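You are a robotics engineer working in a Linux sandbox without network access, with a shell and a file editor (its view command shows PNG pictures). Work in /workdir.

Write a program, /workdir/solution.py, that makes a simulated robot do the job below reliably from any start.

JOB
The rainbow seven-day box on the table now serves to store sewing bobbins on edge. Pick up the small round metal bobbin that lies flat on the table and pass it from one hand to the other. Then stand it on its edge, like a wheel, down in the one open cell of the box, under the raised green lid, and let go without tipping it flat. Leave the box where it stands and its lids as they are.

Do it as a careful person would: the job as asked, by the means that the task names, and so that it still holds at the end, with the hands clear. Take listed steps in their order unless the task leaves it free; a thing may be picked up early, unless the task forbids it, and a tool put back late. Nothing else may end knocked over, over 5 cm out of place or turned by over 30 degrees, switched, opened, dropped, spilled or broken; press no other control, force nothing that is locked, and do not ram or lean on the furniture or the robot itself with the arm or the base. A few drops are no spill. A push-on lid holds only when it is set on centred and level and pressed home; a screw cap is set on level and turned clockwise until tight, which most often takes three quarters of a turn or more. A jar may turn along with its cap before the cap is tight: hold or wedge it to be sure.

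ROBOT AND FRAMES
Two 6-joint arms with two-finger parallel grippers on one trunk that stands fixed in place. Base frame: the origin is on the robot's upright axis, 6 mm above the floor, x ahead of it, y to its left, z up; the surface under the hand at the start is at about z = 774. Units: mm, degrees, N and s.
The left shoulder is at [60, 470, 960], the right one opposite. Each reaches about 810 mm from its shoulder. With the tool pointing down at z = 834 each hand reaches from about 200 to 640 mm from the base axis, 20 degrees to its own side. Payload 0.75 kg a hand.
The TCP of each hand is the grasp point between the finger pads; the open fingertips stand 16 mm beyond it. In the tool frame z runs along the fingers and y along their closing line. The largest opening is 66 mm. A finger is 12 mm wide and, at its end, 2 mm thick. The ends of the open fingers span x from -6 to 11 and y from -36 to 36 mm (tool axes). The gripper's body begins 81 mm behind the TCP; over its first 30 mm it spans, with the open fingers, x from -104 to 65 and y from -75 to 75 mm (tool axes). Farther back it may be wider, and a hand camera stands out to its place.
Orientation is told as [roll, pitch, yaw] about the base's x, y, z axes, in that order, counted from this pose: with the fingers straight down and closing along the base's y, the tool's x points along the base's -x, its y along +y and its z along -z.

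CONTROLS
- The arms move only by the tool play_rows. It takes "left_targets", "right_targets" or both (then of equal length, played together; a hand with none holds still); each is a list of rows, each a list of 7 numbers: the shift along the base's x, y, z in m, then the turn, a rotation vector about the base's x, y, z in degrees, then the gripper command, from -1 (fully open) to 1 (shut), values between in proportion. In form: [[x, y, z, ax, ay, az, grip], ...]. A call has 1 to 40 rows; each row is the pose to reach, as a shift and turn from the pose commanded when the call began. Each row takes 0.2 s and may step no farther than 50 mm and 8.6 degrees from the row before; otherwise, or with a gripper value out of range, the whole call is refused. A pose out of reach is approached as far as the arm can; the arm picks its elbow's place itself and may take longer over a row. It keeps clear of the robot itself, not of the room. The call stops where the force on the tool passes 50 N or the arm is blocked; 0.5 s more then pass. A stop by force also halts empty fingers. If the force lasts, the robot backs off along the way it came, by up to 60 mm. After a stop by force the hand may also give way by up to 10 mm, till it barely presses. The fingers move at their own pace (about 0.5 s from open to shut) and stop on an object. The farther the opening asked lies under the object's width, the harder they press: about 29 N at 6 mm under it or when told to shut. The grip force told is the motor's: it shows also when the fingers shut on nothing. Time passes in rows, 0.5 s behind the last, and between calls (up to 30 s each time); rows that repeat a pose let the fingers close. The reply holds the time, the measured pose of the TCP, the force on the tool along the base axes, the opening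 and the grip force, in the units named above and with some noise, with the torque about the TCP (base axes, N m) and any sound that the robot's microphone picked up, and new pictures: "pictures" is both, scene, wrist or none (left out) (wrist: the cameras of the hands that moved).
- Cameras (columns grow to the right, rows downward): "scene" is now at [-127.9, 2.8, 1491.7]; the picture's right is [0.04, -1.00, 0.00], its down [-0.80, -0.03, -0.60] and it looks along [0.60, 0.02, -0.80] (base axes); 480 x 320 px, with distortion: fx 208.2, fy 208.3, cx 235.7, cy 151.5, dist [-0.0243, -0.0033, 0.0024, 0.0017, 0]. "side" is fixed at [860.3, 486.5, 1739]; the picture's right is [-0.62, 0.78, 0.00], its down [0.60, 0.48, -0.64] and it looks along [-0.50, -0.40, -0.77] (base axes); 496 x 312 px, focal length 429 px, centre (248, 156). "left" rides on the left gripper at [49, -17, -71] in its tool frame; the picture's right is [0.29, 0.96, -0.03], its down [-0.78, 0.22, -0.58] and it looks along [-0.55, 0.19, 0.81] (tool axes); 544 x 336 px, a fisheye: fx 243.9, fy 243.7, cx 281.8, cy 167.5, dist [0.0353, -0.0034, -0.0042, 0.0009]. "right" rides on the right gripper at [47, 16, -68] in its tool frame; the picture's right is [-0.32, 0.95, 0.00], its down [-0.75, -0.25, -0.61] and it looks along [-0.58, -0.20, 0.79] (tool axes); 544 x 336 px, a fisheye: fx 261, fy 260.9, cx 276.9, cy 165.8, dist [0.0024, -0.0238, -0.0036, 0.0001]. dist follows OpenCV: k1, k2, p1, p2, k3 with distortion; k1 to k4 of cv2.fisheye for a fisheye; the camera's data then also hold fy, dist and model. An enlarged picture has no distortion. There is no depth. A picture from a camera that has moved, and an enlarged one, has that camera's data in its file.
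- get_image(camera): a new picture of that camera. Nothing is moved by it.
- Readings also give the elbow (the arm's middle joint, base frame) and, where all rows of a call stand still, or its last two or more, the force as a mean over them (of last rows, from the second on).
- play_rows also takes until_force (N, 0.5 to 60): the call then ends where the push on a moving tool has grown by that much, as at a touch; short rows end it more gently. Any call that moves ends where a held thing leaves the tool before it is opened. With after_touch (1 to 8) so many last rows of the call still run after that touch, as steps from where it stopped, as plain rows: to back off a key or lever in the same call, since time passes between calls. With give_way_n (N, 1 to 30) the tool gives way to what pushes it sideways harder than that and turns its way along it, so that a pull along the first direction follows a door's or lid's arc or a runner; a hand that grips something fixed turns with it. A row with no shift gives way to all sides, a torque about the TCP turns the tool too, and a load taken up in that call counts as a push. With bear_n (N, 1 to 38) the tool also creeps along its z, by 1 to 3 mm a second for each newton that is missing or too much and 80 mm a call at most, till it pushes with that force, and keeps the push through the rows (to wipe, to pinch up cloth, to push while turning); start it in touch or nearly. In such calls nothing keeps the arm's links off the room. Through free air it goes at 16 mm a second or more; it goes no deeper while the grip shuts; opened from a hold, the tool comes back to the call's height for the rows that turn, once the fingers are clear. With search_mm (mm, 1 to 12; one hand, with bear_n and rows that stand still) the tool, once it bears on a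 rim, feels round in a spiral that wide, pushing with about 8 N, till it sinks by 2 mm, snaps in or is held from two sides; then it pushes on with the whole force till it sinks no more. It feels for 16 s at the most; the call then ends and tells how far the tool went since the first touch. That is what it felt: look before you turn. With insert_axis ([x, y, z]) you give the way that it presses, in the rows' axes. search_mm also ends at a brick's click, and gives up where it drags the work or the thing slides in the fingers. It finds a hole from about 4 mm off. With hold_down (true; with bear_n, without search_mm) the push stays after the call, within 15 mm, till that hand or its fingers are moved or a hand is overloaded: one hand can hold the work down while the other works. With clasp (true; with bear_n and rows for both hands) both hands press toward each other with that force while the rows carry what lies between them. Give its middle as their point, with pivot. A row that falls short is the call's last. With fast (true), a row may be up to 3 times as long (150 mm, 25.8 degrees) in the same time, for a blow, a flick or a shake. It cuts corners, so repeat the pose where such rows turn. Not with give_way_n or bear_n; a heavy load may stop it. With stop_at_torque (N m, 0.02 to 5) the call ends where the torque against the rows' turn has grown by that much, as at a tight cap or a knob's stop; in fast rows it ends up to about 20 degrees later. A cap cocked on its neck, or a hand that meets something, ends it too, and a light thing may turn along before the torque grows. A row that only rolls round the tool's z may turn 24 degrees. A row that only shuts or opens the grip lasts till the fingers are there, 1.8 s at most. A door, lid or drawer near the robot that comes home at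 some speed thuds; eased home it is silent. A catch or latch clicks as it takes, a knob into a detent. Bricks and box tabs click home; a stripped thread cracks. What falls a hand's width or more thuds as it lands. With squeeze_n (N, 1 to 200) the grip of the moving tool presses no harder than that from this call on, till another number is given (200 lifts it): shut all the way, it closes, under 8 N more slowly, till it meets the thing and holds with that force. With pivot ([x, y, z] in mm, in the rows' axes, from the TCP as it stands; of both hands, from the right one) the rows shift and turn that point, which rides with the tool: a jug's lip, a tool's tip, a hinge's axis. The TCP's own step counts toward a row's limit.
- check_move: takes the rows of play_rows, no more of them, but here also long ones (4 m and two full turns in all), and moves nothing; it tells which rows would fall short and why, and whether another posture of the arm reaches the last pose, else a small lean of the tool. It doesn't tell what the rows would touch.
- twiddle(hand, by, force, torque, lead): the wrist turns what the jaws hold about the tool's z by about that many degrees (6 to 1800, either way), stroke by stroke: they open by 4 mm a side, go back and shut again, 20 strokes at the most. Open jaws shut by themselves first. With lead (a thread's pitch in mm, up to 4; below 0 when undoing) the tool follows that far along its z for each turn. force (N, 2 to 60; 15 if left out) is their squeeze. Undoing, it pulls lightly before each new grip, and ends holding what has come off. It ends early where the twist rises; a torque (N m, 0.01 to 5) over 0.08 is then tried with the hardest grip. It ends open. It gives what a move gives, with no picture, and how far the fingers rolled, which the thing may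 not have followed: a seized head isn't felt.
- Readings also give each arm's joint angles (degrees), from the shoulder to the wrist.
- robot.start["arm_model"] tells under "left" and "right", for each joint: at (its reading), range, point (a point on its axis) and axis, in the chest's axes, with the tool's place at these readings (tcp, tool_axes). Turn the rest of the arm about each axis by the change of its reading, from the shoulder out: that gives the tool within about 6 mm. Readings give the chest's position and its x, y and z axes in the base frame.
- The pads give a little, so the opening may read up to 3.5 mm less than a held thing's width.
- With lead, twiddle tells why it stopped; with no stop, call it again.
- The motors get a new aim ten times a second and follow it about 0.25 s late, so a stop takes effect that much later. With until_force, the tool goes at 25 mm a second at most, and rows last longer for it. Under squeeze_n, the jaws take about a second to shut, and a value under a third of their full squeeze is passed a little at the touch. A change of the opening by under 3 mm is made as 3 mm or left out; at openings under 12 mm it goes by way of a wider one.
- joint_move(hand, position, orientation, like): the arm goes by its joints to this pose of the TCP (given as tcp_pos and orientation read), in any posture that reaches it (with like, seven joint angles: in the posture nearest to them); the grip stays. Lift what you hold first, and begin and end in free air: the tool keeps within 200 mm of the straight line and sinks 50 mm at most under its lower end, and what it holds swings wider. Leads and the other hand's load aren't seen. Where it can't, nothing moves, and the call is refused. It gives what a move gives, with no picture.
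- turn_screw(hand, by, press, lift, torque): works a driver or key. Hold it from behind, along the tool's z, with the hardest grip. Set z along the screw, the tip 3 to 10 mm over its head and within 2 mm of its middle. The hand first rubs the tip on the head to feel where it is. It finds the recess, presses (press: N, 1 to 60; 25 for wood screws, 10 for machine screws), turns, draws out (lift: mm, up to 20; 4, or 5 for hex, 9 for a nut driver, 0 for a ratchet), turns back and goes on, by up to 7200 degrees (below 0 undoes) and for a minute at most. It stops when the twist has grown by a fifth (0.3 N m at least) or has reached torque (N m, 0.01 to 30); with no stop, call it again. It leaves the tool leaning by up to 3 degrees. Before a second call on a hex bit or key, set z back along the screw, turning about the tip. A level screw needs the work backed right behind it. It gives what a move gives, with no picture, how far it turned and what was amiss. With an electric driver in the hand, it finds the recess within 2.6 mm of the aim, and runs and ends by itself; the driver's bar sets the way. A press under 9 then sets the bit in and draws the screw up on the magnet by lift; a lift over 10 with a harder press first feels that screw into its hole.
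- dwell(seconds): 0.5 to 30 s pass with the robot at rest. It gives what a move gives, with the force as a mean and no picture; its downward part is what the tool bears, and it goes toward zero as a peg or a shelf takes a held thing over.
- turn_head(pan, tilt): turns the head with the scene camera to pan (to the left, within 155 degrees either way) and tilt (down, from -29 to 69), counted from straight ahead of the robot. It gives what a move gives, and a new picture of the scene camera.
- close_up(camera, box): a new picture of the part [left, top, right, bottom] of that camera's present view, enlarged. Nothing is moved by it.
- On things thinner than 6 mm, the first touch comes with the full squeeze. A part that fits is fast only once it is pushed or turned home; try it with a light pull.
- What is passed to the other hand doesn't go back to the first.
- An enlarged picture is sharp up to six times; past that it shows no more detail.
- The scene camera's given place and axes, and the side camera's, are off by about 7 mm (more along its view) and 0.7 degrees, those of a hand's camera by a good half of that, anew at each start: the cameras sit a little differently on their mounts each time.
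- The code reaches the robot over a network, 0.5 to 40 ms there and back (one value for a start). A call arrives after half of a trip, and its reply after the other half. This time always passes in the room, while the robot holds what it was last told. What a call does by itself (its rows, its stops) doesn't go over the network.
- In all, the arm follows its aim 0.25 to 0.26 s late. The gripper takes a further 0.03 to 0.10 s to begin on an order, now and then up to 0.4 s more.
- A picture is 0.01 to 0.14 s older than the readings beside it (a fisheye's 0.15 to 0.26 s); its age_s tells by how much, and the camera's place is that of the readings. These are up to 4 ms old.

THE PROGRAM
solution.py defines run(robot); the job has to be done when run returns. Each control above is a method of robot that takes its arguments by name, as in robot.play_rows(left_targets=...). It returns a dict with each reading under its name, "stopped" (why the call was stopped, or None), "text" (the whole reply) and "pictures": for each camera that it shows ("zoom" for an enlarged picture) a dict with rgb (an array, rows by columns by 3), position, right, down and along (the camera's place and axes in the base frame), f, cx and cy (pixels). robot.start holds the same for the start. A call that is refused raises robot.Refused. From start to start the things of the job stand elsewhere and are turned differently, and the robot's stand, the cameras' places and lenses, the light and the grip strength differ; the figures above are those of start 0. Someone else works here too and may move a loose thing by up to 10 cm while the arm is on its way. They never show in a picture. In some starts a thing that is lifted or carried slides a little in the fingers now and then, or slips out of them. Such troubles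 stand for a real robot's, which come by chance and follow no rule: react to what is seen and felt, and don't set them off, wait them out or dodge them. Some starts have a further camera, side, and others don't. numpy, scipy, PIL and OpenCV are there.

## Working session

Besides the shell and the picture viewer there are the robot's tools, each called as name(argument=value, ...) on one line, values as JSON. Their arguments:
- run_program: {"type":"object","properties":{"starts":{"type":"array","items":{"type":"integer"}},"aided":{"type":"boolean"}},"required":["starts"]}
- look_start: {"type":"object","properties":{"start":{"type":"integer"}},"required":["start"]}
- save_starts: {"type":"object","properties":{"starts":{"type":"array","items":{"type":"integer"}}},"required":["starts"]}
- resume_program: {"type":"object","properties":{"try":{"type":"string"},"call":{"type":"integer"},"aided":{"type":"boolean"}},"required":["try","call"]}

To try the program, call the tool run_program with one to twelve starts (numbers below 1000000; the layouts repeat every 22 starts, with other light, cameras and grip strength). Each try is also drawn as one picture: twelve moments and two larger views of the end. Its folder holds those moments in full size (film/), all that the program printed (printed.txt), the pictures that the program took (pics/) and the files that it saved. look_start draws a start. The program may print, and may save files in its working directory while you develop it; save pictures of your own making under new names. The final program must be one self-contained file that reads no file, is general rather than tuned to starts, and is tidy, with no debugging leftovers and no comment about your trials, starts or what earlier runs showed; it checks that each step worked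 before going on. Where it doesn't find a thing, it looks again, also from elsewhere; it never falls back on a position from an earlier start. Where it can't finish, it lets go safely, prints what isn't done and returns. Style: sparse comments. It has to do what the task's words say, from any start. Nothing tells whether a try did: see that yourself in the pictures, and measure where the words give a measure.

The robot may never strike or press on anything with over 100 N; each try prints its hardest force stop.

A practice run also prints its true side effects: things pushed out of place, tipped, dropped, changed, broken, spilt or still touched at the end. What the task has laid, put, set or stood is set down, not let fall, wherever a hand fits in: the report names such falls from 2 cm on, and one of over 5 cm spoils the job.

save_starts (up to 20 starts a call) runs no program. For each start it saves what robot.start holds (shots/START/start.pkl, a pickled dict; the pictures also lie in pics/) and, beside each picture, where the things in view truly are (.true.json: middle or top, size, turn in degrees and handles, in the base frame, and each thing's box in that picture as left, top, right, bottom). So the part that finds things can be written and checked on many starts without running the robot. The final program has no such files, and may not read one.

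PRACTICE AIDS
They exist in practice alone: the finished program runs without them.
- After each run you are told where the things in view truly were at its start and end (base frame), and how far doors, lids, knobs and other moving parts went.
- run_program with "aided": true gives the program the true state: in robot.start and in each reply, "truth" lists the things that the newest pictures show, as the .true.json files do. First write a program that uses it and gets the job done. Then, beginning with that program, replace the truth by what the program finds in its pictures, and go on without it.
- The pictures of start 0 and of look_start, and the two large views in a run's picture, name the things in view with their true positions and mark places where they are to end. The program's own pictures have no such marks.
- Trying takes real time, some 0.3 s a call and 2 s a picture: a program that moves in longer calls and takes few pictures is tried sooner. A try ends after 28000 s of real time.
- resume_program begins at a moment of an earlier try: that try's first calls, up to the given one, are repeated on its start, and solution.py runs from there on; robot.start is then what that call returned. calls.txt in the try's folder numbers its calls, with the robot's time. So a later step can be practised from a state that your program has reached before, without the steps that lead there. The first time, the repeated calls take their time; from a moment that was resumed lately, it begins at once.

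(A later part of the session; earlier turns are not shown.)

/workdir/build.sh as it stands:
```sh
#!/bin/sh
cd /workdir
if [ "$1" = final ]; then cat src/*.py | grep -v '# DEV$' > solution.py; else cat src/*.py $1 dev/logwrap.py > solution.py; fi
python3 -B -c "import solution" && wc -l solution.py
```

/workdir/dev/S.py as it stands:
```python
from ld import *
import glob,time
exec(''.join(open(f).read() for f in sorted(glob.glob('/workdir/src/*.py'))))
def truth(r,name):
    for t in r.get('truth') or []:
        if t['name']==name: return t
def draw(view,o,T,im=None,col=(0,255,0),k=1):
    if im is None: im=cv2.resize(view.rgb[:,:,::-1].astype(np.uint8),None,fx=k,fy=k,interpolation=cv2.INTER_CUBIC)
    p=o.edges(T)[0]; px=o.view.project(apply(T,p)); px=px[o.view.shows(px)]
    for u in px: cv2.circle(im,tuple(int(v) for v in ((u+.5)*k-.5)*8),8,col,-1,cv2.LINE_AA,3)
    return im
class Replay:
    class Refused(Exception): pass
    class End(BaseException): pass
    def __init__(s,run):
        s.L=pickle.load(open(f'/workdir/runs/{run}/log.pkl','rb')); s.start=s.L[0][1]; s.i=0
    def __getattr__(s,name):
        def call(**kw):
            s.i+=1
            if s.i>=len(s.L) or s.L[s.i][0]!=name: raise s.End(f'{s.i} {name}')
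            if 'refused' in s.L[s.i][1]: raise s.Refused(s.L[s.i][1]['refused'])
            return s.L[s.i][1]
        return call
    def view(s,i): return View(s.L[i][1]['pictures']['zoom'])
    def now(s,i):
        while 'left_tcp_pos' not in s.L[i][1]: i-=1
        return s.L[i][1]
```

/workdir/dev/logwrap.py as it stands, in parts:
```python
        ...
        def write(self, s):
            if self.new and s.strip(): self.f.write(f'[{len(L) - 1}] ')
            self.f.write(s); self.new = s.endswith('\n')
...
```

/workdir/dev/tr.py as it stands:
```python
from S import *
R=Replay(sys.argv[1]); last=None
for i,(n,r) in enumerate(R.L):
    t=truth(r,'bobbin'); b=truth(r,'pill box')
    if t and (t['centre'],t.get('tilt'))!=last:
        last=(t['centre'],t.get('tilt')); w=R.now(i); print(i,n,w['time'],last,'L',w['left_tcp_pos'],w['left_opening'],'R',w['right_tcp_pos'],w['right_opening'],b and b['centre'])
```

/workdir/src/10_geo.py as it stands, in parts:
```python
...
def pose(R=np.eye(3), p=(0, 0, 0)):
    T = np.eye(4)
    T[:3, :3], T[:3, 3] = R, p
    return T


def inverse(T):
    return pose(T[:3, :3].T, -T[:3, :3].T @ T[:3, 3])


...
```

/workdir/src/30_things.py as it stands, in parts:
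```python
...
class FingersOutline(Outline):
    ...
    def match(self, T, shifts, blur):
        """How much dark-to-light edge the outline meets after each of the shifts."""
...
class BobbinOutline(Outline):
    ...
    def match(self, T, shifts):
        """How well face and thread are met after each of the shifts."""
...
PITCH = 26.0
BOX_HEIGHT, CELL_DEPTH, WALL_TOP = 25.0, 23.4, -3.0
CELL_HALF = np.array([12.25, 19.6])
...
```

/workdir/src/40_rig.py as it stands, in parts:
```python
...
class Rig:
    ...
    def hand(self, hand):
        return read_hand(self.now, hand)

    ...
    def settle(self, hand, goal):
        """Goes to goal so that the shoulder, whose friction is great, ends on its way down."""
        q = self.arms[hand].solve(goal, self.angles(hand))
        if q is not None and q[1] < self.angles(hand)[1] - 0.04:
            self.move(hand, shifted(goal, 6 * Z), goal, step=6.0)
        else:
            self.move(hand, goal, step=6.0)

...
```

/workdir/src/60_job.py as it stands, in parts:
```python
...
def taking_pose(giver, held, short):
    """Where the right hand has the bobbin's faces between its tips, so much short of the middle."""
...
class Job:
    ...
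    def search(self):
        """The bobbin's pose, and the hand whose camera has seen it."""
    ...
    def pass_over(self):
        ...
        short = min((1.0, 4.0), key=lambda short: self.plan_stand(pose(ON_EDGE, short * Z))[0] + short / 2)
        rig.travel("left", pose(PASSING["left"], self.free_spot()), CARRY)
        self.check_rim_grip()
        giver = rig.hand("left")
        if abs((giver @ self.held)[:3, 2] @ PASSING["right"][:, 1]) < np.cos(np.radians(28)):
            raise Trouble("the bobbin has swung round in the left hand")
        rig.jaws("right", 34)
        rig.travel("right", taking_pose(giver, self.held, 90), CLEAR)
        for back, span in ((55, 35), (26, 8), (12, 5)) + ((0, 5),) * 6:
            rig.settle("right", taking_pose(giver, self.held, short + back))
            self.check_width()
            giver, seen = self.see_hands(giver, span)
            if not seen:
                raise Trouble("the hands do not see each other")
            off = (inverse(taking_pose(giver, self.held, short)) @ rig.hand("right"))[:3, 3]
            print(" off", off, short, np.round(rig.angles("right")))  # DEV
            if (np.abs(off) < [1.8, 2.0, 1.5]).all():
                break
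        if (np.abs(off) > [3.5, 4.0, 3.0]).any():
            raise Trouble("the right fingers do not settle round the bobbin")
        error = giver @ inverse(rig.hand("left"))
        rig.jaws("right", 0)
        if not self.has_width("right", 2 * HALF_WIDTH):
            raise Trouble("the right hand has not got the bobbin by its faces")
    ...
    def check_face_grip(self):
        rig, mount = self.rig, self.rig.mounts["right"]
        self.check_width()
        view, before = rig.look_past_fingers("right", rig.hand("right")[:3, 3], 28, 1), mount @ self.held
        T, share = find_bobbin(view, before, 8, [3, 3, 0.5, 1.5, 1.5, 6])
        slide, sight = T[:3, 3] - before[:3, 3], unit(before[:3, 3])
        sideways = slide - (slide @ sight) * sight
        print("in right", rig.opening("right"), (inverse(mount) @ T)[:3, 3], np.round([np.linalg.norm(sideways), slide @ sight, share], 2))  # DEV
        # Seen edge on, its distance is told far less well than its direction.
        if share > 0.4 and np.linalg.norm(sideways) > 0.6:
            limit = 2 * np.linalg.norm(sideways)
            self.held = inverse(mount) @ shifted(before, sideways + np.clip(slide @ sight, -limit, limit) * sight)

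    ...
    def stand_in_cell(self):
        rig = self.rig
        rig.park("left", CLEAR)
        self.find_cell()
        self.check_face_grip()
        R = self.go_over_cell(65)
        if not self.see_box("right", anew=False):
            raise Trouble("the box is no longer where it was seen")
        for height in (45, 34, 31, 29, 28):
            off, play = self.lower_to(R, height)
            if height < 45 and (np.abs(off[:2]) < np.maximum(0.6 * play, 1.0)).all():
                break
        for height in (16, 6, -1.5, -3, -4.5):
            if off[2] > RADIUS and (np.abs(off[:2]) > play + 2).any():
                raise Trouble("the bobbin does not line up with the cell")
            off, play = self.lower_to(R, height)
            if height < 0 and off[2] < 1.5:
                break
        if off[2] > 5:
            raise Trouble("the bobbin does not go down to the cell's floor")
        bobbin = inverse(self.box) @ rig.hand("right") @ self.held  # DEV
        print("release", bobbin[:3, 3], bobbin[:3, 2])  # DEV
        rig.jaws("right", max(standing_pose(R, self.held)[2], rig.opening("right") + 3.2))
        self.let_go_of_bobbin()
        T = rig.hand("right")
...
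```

run_program(starts=[7,19,0], aided=true)

```text
start 7: the program ran to its end; ended at 133 s after 89 calls; force stops 0; side effects: none; picture: runs/010_start7/film.png
truly, at the start (base frame, mm): bobbin middle [483.0, 322.0, 785.0], turned -3.0 degrees; thursday cell of the pill box top [522.0, -11.0, 781.0], turned 115.0 degrees; thursday lid of the pill box middle [491.0, -25.0, 820.0], turned to 125.0 degrees (shut 0.0, open 125.0); sunday lid of the pill box middle [490.0, 60.0, 803.0], turned to -0.0 degrees (shut 0.0, open 125.0); saturday lid of the pill box middle [501.0, 37.0, 803.0], turned to -0.0 degrees (shut 0.0, open 125.0); friday lid of the pill box middle [512.0, 13.0, 803.0], turned to -0.0 degrees (shut 0.0, open 125.0); wednesday lid of the pill box middle [534.0, -34.0, 803.0], turned to -0.0 degrees (shut 0.0, open 125.0); pill box middle [522.0, -11.0, 790.0], turned 115.0 degrees; tuesday lid of the pill box middle [545.0, -58.0, 803.0], turned to -0.0 degrees (shut 0.0, open 125.0); monday lid of the pill box middle [556.0, -81.0, 803.0], turned to -0.0 degrees (shut 0.0, open 125.0); sugar loaf slice middle [567.0, 478.0, 795.0], turned -82.0 degrees; saucer middle [567.0, 478.0, 788.0], turned -104.0 degrees; sugar hammer middle [570.0, 648.0, 790.0], turned -39.0 degrees
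truly, at the end (base frame, mm): bobbin middle [537.0, -1.0, 793.0], turned -65.0 degrees; thursday cell of the pill box top [527.0, -8.0, 781.0], turned 115.0 degrees; sugar loaf slice middle [567.0, 478.0, 795.0], turned -82.0 degrees; saucer middle [567.0, 478.0, 788.0], turned -104.0 degrees
truly, parts that move: thursday lid of the pill box turns from 0 (shut) to 125 (open) degrees: 125 at the start, 125 to 125 on the way, 125 at the end; sunday lid of the pill box turns from 0 (shut) to 125 (open) degrees: -0 at the start, -0 to -0 on the way, -0 at the end; saturday lid of the pill box turns from 0 (shut) to 125 (open) degrees: -0 at the start, -0 to -0 on the way, -0 at the end; friday lid of the pill box turns from 0 (shut) to 125 (open) degrees: -0 at the start, -0 to -0 on the way, -0 at the end; wednesday lid of the pill box turns from 0 (shut) to 125 (open) degrees: -0 at the start, -0 to -0 on the way, -0 at the end; tuesday lid of the pill box turns from 0 (shut) to 125 (open) degrees: -0 at the start, -0 to -0 on the way, -0 at the end; monday lid of the pill box turns from 0 (shut) to 125 (open) degrees: -0 at the start, -0 to -0 on the way, -0 at the end
[89] The bobbin was passed from the left hand to the right and stands on its edge in the open cell.

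start 19: the program ran to its end; ended at 154 s after 112 calls; force stops 0; side effects: none; picture: runs/010_start19/film.png
truly, at the start (base frame, mm): bobbin middle [359.0, 175.0, 791.0], turned -125.0 degrees; thursday cell of the pill box top [536.0, -48.0, 787.0], turned -90.0 degrees; friday lid of the pill box middle [536.0, -74.0, 810.0], turned to -0.0 degrees (shut 0.0, open 125.0); saturday lid of the pill box middle [536.0, -100.0, 810.0], turned to -0.0 degrees (shut 0.0, open 125.0); sunday lid of the pill box middle [535.0, -126.0, 810.0], turned to -0.0 degrees (shut 0.0, open 125.0); wednesday lid of the pill box middle [536.0, -22.0, 810.0], turned to -0.0 degrees (shut 0.0, open 125.0); tuesday lid of the pill box middle [536.0, 4.0, 810.0], turned to -0.0 degrees (shut 0.0, open 125.0); thursday lid of the pill box middle [571.0, -48.0, 827.0], turned to 125.0 degrees (shut 0.0, open 125.0); pill box middle [536.0, -48.0, 797.0], turned -90.0 degrees; monday lid of the pill box middle [536.0, 30.0, 810.0], turned to -0.0 degrees (shut 0.0, open 125.0); sugar loaf slice middle [499.0, 351.0, 804.0], turned -92.0 degrees; saucer middle [499.0, 351.0, 795.0], turned -112.0 degrees
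truly, at the end (base frame, mm): bobbin middle [541.0, -48.0, 799.0], turned -92.0 degrees; thursday cell of the pill box top [537.0, -48.0, 787.0], turned -90.0 degrees; sugar loaf slice middle [499.0, 351.0, 804.0], turned -92.0 degrees; saucer middle [499.0, 351.0, 795.0], turned -112.0 degrees; sugar hammer middle [568.0, 485.0, 796.0], turned 7.0 degrees; sugar breaking block middle [528.0, 653.0, 815.0], turned -26.0 degrees; copper jug middle [671.0, 366.0, 867.0], turned 45.0 degrees
truly, parts that move: friday lid of the pill box turns from 0 (shut) to 125 (open) degrees: -0 at the start, -0 to -0 on the way, -0 at the end; saturday lid of the pill box turns from 0 (shut) to 125 (open) degrees: -0 at the start, -0 to -0 on the way, -0 at the end; sunday lid of the pill box turns from 0 (shut) to 125 (open) degrees: -0 at the start, -0 to -0 on the way, -0 at the end; wednesday lid of the pill box turns from 0 (shut) to 125 (open) degrees: -0 at the start, -0 to -0 on the way, -0 at the end; tuesday lid of the pill box turns from 0 (shut) to 125 (open) degrees: -0 at the start, -0 to -0 on the way, -0 at the end; thursday lid of the pill box turns from 0 (shut) to 125 (open) degrees: 125 at the start, 125 to 125 on the way, 125 at the end; monday lid of the pill box turns from 0 (shut) to 125 (open) degrees: -0 at the start, -0 to -0 on the way, -0 at the end
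[112] The bobbin was passed from the left hand to the right and stands on its edge in the open cell.

start 0: the program ran to its end; ended at 132 s after 89 calls; force stops 0; side effects: none; picture: runs/010_start0/film.png
truly, at the start (base frame, mm): bobbin middle [489.0, 149.0, 779.0], turned -174.0 degrees; thursday cell of the pill box top [443.0, -8.0, 776.0], turned 44.0 degrees; monday lid of the pill box middle [387.0, -63.0, 798.0], turned to -0.0 degrees (shut 0.0, open 125.0); tuesday lid of the pill box middle [406.0, -45.0, 798.0], turned to -0.0 degrees (shut 0.0, open 125.0); thursday lid of the pill box middle [419.0, 16.0, 815.0], turned to 125.0 degrees (shut 0.0, open 125.0); wednesday lid of the pill box middle [424.0, -27.0, 798.0], turned to -0.0 degrees (shut 0.0, open 125.0); pill box middle [443.0, -8.0, 785.0], turned 44.0 degrees; friday lid of the pill box middle [462.0, 9.0, 798.0], turned to -0.0 degrees (shut 0.0, open 125.0); saturday lid of the pill box middle [481.0, 27.0, 798.0], turned to -0.0 degrees (shut 0.0, open 125.0); sunday lid of the pill box middle [500.0, 45.0, 798.0], turned to -0.0 degrees (shut 0.0, open 125.0); sugar loaf slice middle [557.0, 247.0, 792.0], turned -91.0 degrees; saucer middle [557.0, 247.0, 783.0], turned -112.0 degrees; sugar hammer middle [602.0, 404.0, 785.0], turned 8.0 degrees; copper jug middle [748.0, 305.0, 855.0], turned 15.0 degrees
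truly, at the end (base frame, mm): bobbin middle [447.0, -4.0, 788.0], turned -136.0 degrees; thursday cell of the pill box top [445.0, -6.0, 776.0], turned 44.0 degrees; sugar loaf slice middle [557.0, 247.0, 792.0], turned -91.0 degrees; saucer middle [557.0, 247.0, 783.0], turned -112.0 degrees; sugar hammer middle [602.0, 404.0, 785.0], turned 8.0 degrees; sugar breaking block middle [603.0, 591.0, 803.0], turned -63.0 degrees; monday lid of the pill box middle [390.0, -60.0, 798.0], turned to -0.0 degrees (shut 0.0, open 125.0)
truly, parts that move: monday lid of the pill box turns from 0 (shut) to 125 (open) degrees: -0 at the start, -0 to -0 on the way, -0 at the end; tuesday lid of the pill box turns from 0 (shut) to 125 (open) degrees: -0 at the start, -0 to -0 on the way, -0 at the end; thursday lid of the pill box turns from 0 (shut) to 125 (open) degrees: 125 at the start, 125 to 125 on the way, 125 at the end; wednesday lid of the pill box turns from 0 (shut) to 125 (open) degrees: -0 at the start, -0 to -0 on the way, -0 at the end; friday lid of the pill box turns from 0 (shut) to 125 (open) degrees: -0 at the start, -0 to -0 on the way, -0 at the end; saturday lid of the pill box turns from 0 (shut) to 125 (open) degrees: -0 at the start, -0 to -0 on the way, -0 at the end; sunday lid of the pill box turns from 0 (shut) to 125 (open) degrees: -0 at the start, -0 to -0 on the way, -0 at the end
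[89] The bobbin was passed from the left hand to the right and stands on its edge in the open cell.
```

```bash
cd /workdir && grep -v "^  " runs/010_start7/out.txt | cut -c1-170
```

```text
[10] calibrated right [-7.92 -1.45 11.83]
[13] specks [(array([487.5, 332.5, 779.5]), np.float32(5.1933117)), (array([ 795. , -157.5,  779.5]), np.float32(2.5292575)), (array([562.5, 617.5, 779.5]), np.float32(2.
[19] calibrated left [-6.04  0.72  5.66]
[21] search left [489.42 334.38 786.04] [ 0.06 -0.08  0.99] 0.8950337
[24] bobbin [485.95 325.65 783.82] 0.97 off [ 25.95  -2.38 -79.79] [  26.   12.  114.  -20.   39. -129.]
[26] bobbin [485.82 322.12 785.61] 0.91 off [  6.92  -1.71 -23.09] [  25.   22.  112.  -23.   32. -125.]
[28] bobbin [486.03 320.91 785.9 ] 0.93 off [-1.57  0.57 -0.5 ] [  25.   26.  111.  -25.   29. -123.]
[31] held 18.2 [-3.96 -0.43 -3.43] [ 0.37  0.06 -0.93] 0.90155476
[35] held 18.2 [-3.26 -0.08 -2.21] [ 0.38  0.05 -0.93] 0.9529359
[41] hands [0.71 0.85 0.69 0.82] [15.13 -0.46 10.73] [-2.89 -0.3  -3.09] [ 0.48  0.03 -0.88]
[41]  off [ 16.15  -4.32 -51.43] 4.0 [ 49.  40.  78.  89.  37. -21.]
[44] hands [0.9  0.82 0.68 0.87] [15.16 -0.37 10.28] [-2.84 -0.2  -3.21] [ 0.48  0.04 -0.87]
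[44]  off [ -1.32  -0.71 -27.16] 4.0 [ 49.  47.  70.  95.  39. -24.]
[47] hands [0.91 0.81 0.87 0.74] [14.59 -0.92  9.71] [-2.94 -0.16 -2.78] [ 0.43  0.04 -0.9 ]
[47]  off [  0.6   -0.44 -11.6 ] 4.0 [ 50.  50.  66.  94.  39. -23.]
[50] hands [0.92 0.92 0.94 0.78] [13.64 -1.14  9.78] [-3.17 -0.07 -2.48] [ 0.41  0.01 -0.91]
[50]  off [-0.7  -0.96  1.05] 4.0 [ 52.  51.  61.  85.  36. -13.]
[53] hands [0.91 0.91 0.97 0.89] [13.33 -1.59 10.09] [-3.73  0.13 -2.01] [ 0.44 -0.   -0.9 ]
[53] taken 9.9 [1.18 0.13 2.84] [-0.02  1.   -0.02]
[56] in right 9.8 [ 1.15 -0.07  3.04] [0.19 0.22 0.78]
[59] plan 7.4 [-0.97 -0.07 -0.25] [ 0.26 -0.25 -0.93] (array([1.74, 3.21]), np.float64(15.815641641076777))
[62] box [518.68 -11.82 808.34] [ 0.02 -0.03  1.  ] [115.22   0.78]
[63] in right 9.8 [ 0.58 -0.46  3.96] [0.41 1.34 0.92]
[63] plan 5.7 [-0.97 -0.07 -0.25] [ 0.26 -0.25 -0.93] (array([1.74, 3.21]), np.float64(15.815641641076777))
[65] box [519.94 -12.17 807.49] [ 0.02 -0.03  1.  ] [115.     0.93]
[67] in right 9.8 [1.6  0.94 2.11] [ 0.69 -0.93  0.62]
[68] box [520.4  -13.03 807.88] [ 0.03 -0.03  1.  ] [115.17   0.87]
[68]  off [ 1.37 -0.5  43.72] [1.74 3.18] [ 41.  60.  33.  13.  69. -79.]
[70] in right 9.8 [1.55 0.14 2.14] [0.78 0.15 0.9 ]
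[71] box [520.66 -13.54 808.04] [ 0.03 -0.03  1.  ] [115.1    0.96]
[71]  off [-0.3  0.2 33.1] [1.74 3.12] [ 41.  60.  35.  14.  67. -80.]
[73] box [521.18 -13.44 807.33] [ 0.02 -0.03  1.  ] [114.83   0.91]
[73]  off [ 0.51 -0.01 17.22] [1.74 3.12] [ 41.  61.  36.  14.  65. -80.]
[75] box [521.84 -14.08 807.53] [ 0.02 -0.03  1.  ] [114.63   0.85]
[75]  off [0.17 0.48 4.85] [1.74 3.12] [ 41.  61.  38.  14.  62. -81.]
[77] box [521.9  -13.65 807.48] [ 0.02 -0.03  1.  ] [114.74   0.86]
[77]  off [ 0.44 -0.42  2.99] [1.74 3.12] [ 41.  62.  38.  14.  62. -80.]
[79] box [522.62 -13.04 807.37] [ 0.02 -0.03  1.  ] [114.76   0.86]
[79]  off [ 1.13 -1.87  2.91] [1.74 3.12] [ 41.  62.  37.  14.  61. -80.]
[81] box [523.03 -12.86 807.37] [ 0.02 -0.03  1.  ] [114.59   0.87]
[81]  off [ 1.24 -1.98  2.89] [1.74 3.12] [ 41.  62.  37.  14.  62. -80.]
[81] release [  1.25 -10.66  -9.08] [ 0.01  0.97 -0.25]
[85] check [  6.7  -16.51 -12.35] [ 0.    1.   -0.02] 0.905566943884121
[86] box [524.16  -9.19 809.32] [ 0.05 -0.01  1.  ] [115.6    0.76]
[86] stands [  3.62 -14.52 -13.66]
[89] The bobbin was passed from the left hand to the right and stands on its edge in the open cell.
```

```bash
cd /workdir && grep -v "^  " runs/010_start19/out.txt | cut -c1-150 | grep -v "box \[" | sed -n '4,200p' | grep -v "hands\|in right"; echo; grep -v "^  " runs/010_start0/out.txt | cut -c1-130 | tail -20; cd dev; python3 tr.py 010_start0 | tail -6 | cut -c1-50,80-; python3 tr.py 010_start7 | tail -7 | cut -c1-50,80-
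```

```text
[21] search left [362.48 178.12 793.3 ] [-0.01 -0.02  1.  ] 0.89280146
[24] bobbin [359.9  173.06 789.73] 0.88 off [  2.37 -34.71 -80.09] [ 34.   8. 119.  22.  40. 120.]
[26] Going on after a trouble: the bobbin is no longer where it was seen.
[33] specks [(array([385. , 100. , 779.5]), np.float32(6.1835723)), (array([690. , 565. , 779.5]), np.float32(2.5426996)), (array([490. , 492.5, 779.5
[37] search left [375.58  87.9  792.58] [ 0.   -0.02  1.  ] 0.8596195
[40] bobbin [370.01  81.1  791.92] 0.91 off [  2.84 -36.05 -78.48] [ 44.  18. 104.  16.  42. 137.]
[42] bobbin [367.14  79.57 793.95] 0.86 off [ -2.31  -9.12 -20.68] [ 47.  27. 102.  18.  35. 138.]
[44] bobbin [366.17  79.01 794.52] 0.84 off [-1.48 -0.79  0.49] [ 48.  30. 101.  18.  32. 138.]
[47] held 19.6 [-2.95 -0.06 -2.55] [ 0.35  0.03 -0.94] 0.9173056
[49] held 19.6 [-2.83  0.03 -2.69] [ 0.34  0.02 -0.94] 0.9278229
[55]  off [ 14.13 -13.2  -49.29] 1.0 [ 42.  32.  91.  88.  42. -24.]
[58]  off [ -0.13   1.86 -26.08] 1.0 [ 44.  36.  83.  85.  39. -17.]
[61]  off [  1.57   0.21 -10.88] 1.0 [ 44.  40.  82.  95.  41. -27.]
[64]  off [-1.34 -1.39  1.99] 1.0 [ 45.  41.  80.  94.  40. -27.]
[67]  off [ 2.47 -0.64  1.18] 1.0 [ 44.  43.  81. 103.  45. -37.]
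[70]  off [ 0.38  0.77 -1.58] 1.0 [ 44.  41.  82. 100.  42. -35.]
[73]  off [-0.46 -0.61 -0.03] 1.0 [ 44.  42.  81.  99.  42. -34.]
[76] taken 10.7 [0.39 0.54 1.49] [-0.01  1.   -0.03]
[82] plan 5.32 [ 0.97  0.05 -0.25] [-0.26  0.2  -0.94] (array([1.41, 7.24]), 20)
[86] plan 1.99 [ 0.97  0.03 -0.26] [-0.26  0.1  -0.96] (array([1.73, 7.16]), 20)
[91]  off [ 0.25 -3.65 40.33] [1.73 7.16] [ 38.  57.  39.  11.  71. -56.]
[94]  off [-0.12 -0.15 33.04] [1.73 7.16] [ 38.  58.  37.  12.  71. -57.]
[96]  off [ 0.35 -0.62 15.58] [1.73 7.16] [ 38.  59.  39.  12.  68. -57.]
[98]  off [ 0.85 -0.51  5.68] [1.73 7.16] [ 38.  60.  39.  12.  68. -57.]
[100]  off [0.2  0.05 2.19] [1.73 7.16] [ 37.  61.  37.  13.  69. -58.]
[102]  off [-0.43  0.74  2.19] [1.73 7.16] [ 37.  61.  37.  13.  69. -58.]
[104]  off [-0.8   1.17  2.1 ] [1.73 7.16] [ 37.  61.  38.  13.  68. -58.]
[104] release [ -0.81   1.95 -10.43] [-0.   -1.   -0.08]
[108] check [ -6.08   1.08 -18.22] [-0.02 -1.   -0.01] 0.9616364502570804
[109] stands [ -3.12   5.33 -18.2 ]
[112] The bobbin was passed from the left hand to the right and stands on its edge in the open cell.

[68] box [442.68  -4.35 798.99] [-0.07  0.02  1.  ] [43.39  0.91]
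[68]  off [ 1.09 -1.79 45.15] [1.75 6.66] [53. 52. 50. -6. 68. 11.]
[70] in right 9.9 [ 0.01 -0.16 -0.75] [ 0.09 -0.68  0.88]
[71] box [442.59  -4.68 798.64] [-0.07  0.01  1.  ] [43.77  0.89]
[71]  off [ 0.36 -0.97 34.95] [1.75 6.66] [52. 52. 51. -6. 66. 11.]
[73] box [441.18  -4.5  798.74] [-0.06  0.    1.  ] [44.09  0.87]
[73]  off [ 1.36 -1.65 15.93] [1.75 6.66] [52. 53. 53. -5. 62. 10.]
[75] box [440.43  -4.19 798.65] [-0.06 -0.    1.  ] [44.3   0.82]
[75]  off [-0.25 -1.1   4.59] [1.75 6.66] [52. 53. 55. -5. 60. 10.]
[77] box [441.68  -2.56 798.53] [-0.06 -0.01  1.  ] [44.33  0.81]
[77]  off [ 1.12 -0.56  2.65] [1.75 6.66] [52. 53. 55. -5. 59.  9.]
[79] box [441.79  -2.57 798.45] [-0.06 -0.01  1.  ] [44.4   0.81]
[79]  off [ 1.2  -0.65  2.63] [1.75 6.66] [52. 54. 54. -4. 60.  9.]
[81] box [442.88  -1.63 798.44] [-0.06 -0.01  1.  ] [44.39  0.81]
[81]  off [ 1.24 -0.63  2.64] [1.75 6.66] [52. 54. 54. -4. 59.  9.]
[81] release [  1.24  -1.46 -10.11] [ 0.02  1.   -0.05]
[85] check [  4.64  -4.74 -10.35] [ 0.03 -1.   -0.09] 0.8462916538735513
[86] box [447.75  -2.55 799.26] [-0.06  0.02  1.  ] [43.28  0.95]
[86] stands [  1.93  -0.41 -10.89]
[89] The bobbin was passed from the left hand to the right and stands on its edge in the open cell.
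69 play_rows 109.0 ([444.0, -9.0, 821.0], 92) L [2442.6, -3.7, 835.9] 9.9 [443.0, -8.0, 785.0]
72 play_rows 110.8 ([445.0, -8.0, 802.0], 91) L [2443.7, -3.8, 817.1] 9.9 [443.0, -8.0, 785.0]
74 play_rows 112.2 ([443.0, -9.0, 790.0], 91) L [2442.1, -4.3, 805.6] 9.9 [443.0, -8.0, 785.0]
76 play_rows 113.6 ([446.0, -6.0, 788.0], 90) L [2444.0, -1.5, 803.6] 9.9 [444.0, -7.0, 785.0]
80 play_rows 116.2 ([447.0, -5.0, 788.0], 90) L [2445.4, -0.6, 803.5] 9.9 [445.0, -6.0, 785.0]
82 play_rows 117.4 ([447.0, -4.0, 788.0], 90) L [2444.2, -1.4, 798.1] 19.7 [445.0, -6.0, 785.0]
72 play_rows 110.6 ([528.0, -6.0, 809.0], 105) L [[524.7, -10.6, 829.8] 9.8 [522.0, -11.0, 790.0]
74 play_rows 112.0 ([528.0, -7.0, 797.0], 106) L [[524.7, -11.4, 817.6] 9.8 [522.0, -11.0, 790.0]
76 play_rows 113.3 ([529.0, -6.0, 795.0], 105) L [[525.4, -10.3, 815.7] 9.8 [522.0, -11.0, 790.0]
78 play_rows 114.7 ([531.0, -4.0, 795.0], 106) L [[527.0, -8.5, 815.5] 9.8 [523.0, -10.0, 790.0]
80 play_rows 116.1 ([531.0, -4.0, 795.0], 105) L [[527.5, -8.2, 815.5] 9.8 [523.0, -10.0, 790.0]
82 play_rows 117.9 ([533.0, -2.0, 794.0], 107) L [[527.6, -8.5, 815.4] 15.8 [527.0, -8.0, 790.0]
83 play_rows 122.2 ([537.0, -1.0, 793.0], 90) L [2520.3, -15.3, 913.3] 15.8 [527.0, -8.0, 790.0]
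```

```bash
cd /workdir && python3 - <<'EOF'
p='/workdir/src/30_things.py'; s=open(p).read()
s=s.replace("25.0, 23.4, -3.0","25.0, 21.0, -3.0")
open(p,'w').write(s)
p='/workdir/src/60_job.py'; s=open(p).read()
s=s.replace("for height in (45, 34, 31, 29, 28):","for height in (45, 32, 29, 27, 26):")
s=s.replace("for height in (16, 6, -1.5, -3, -4.5):","for height in (15, 7, 0.5, -0.5, -1.5):")
s=s.replace("if height < 0 and off[2] < 1.5:","if off[2] < 2:")
s=s.replace("np.linalg.norm(sideways) > 0.6","np.linalg.norm(sideways) > 0.9")
s=s.replace('''        for back, span in ((55, 35), (26, 8), (12, 5)) + ((0, 5),) * 6:
            rig.settle("right", taking_pose(giver, self.held, short + back))
''','''        goal = taking_pose(giver, self.held, short)
        for back, span in ((55, 35), (26, 8), (12, 5)) + ((0, 5),) * 6:
            rig.settle("right", goal @ pose(p=-back * Z))
''')
s=s.replace('''            off = (inverse(taking_pose(giver, self.held, short)) @ rig.hand("right"))[:3, 3]
''','''            better = taking_pose(giver, self.held, short)
            goal = better if back > 20 else pose(goal[:3, :3], better[:3, 3])
            off = (inverse(goal) @ rig.hand("right"))[:3, 3]
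''')
open(p,'w').write(s)
EOF
./build.sh
cat > dev/sum.py <<'EOF'
import sys,glob,re,numpy as np
for d in sorted(glob.glob(f'/workdir/runs/{sys.argv[1]}_start*'),key=lambda d:int(d.split('start')[-1])):
    t=open(d+'/out.txt').read().splitlines()
    num=lambda l:[float(x) for x in re.findall(r'-?\d+\.?\d*(?:e-?\d+)?',l.split(']',1)[1].replace('float32','').replace('float64',''))]
    g=lambda k:[num(l) for l in t if re.match(r'\[\d+\] '+k,l)]
    mn=lambda v:f'{min(v):.2f}' if v else '-'
    rel=g('release'); tk=g('taken')
    print(d.split('/')[-1],'cal',len(g('calibrated')),'speck',[round(x[3],1) for x in g('specks') if x],'srch',[round(x[-1],2) for x in g('search')],'bob',mn([x[3] for x in g('bobbin')]),'held',mn([x[-1] for x in g('held')]),
      'hands',len(g('hands')),mn([np.sort(x[:4])[1:].mean() for x in g('hands')]),'taken',tk and np.round(tk[-1][1:4],1),'inR',mn([x[-1] for x in g('in right')]),'box',mn([x[-1] for x in g('box')]),'rel',rel and np.round(rel[-1][:3],1),'chk',mn([x[-1] for x in g('check')]))
    for l in t:
        if re.search('trouble|STOP|REFUS|SOUND|Not done|Error|could not',l): print('     ',l[:170])
EOF
```

```text
1280 solution.py
```

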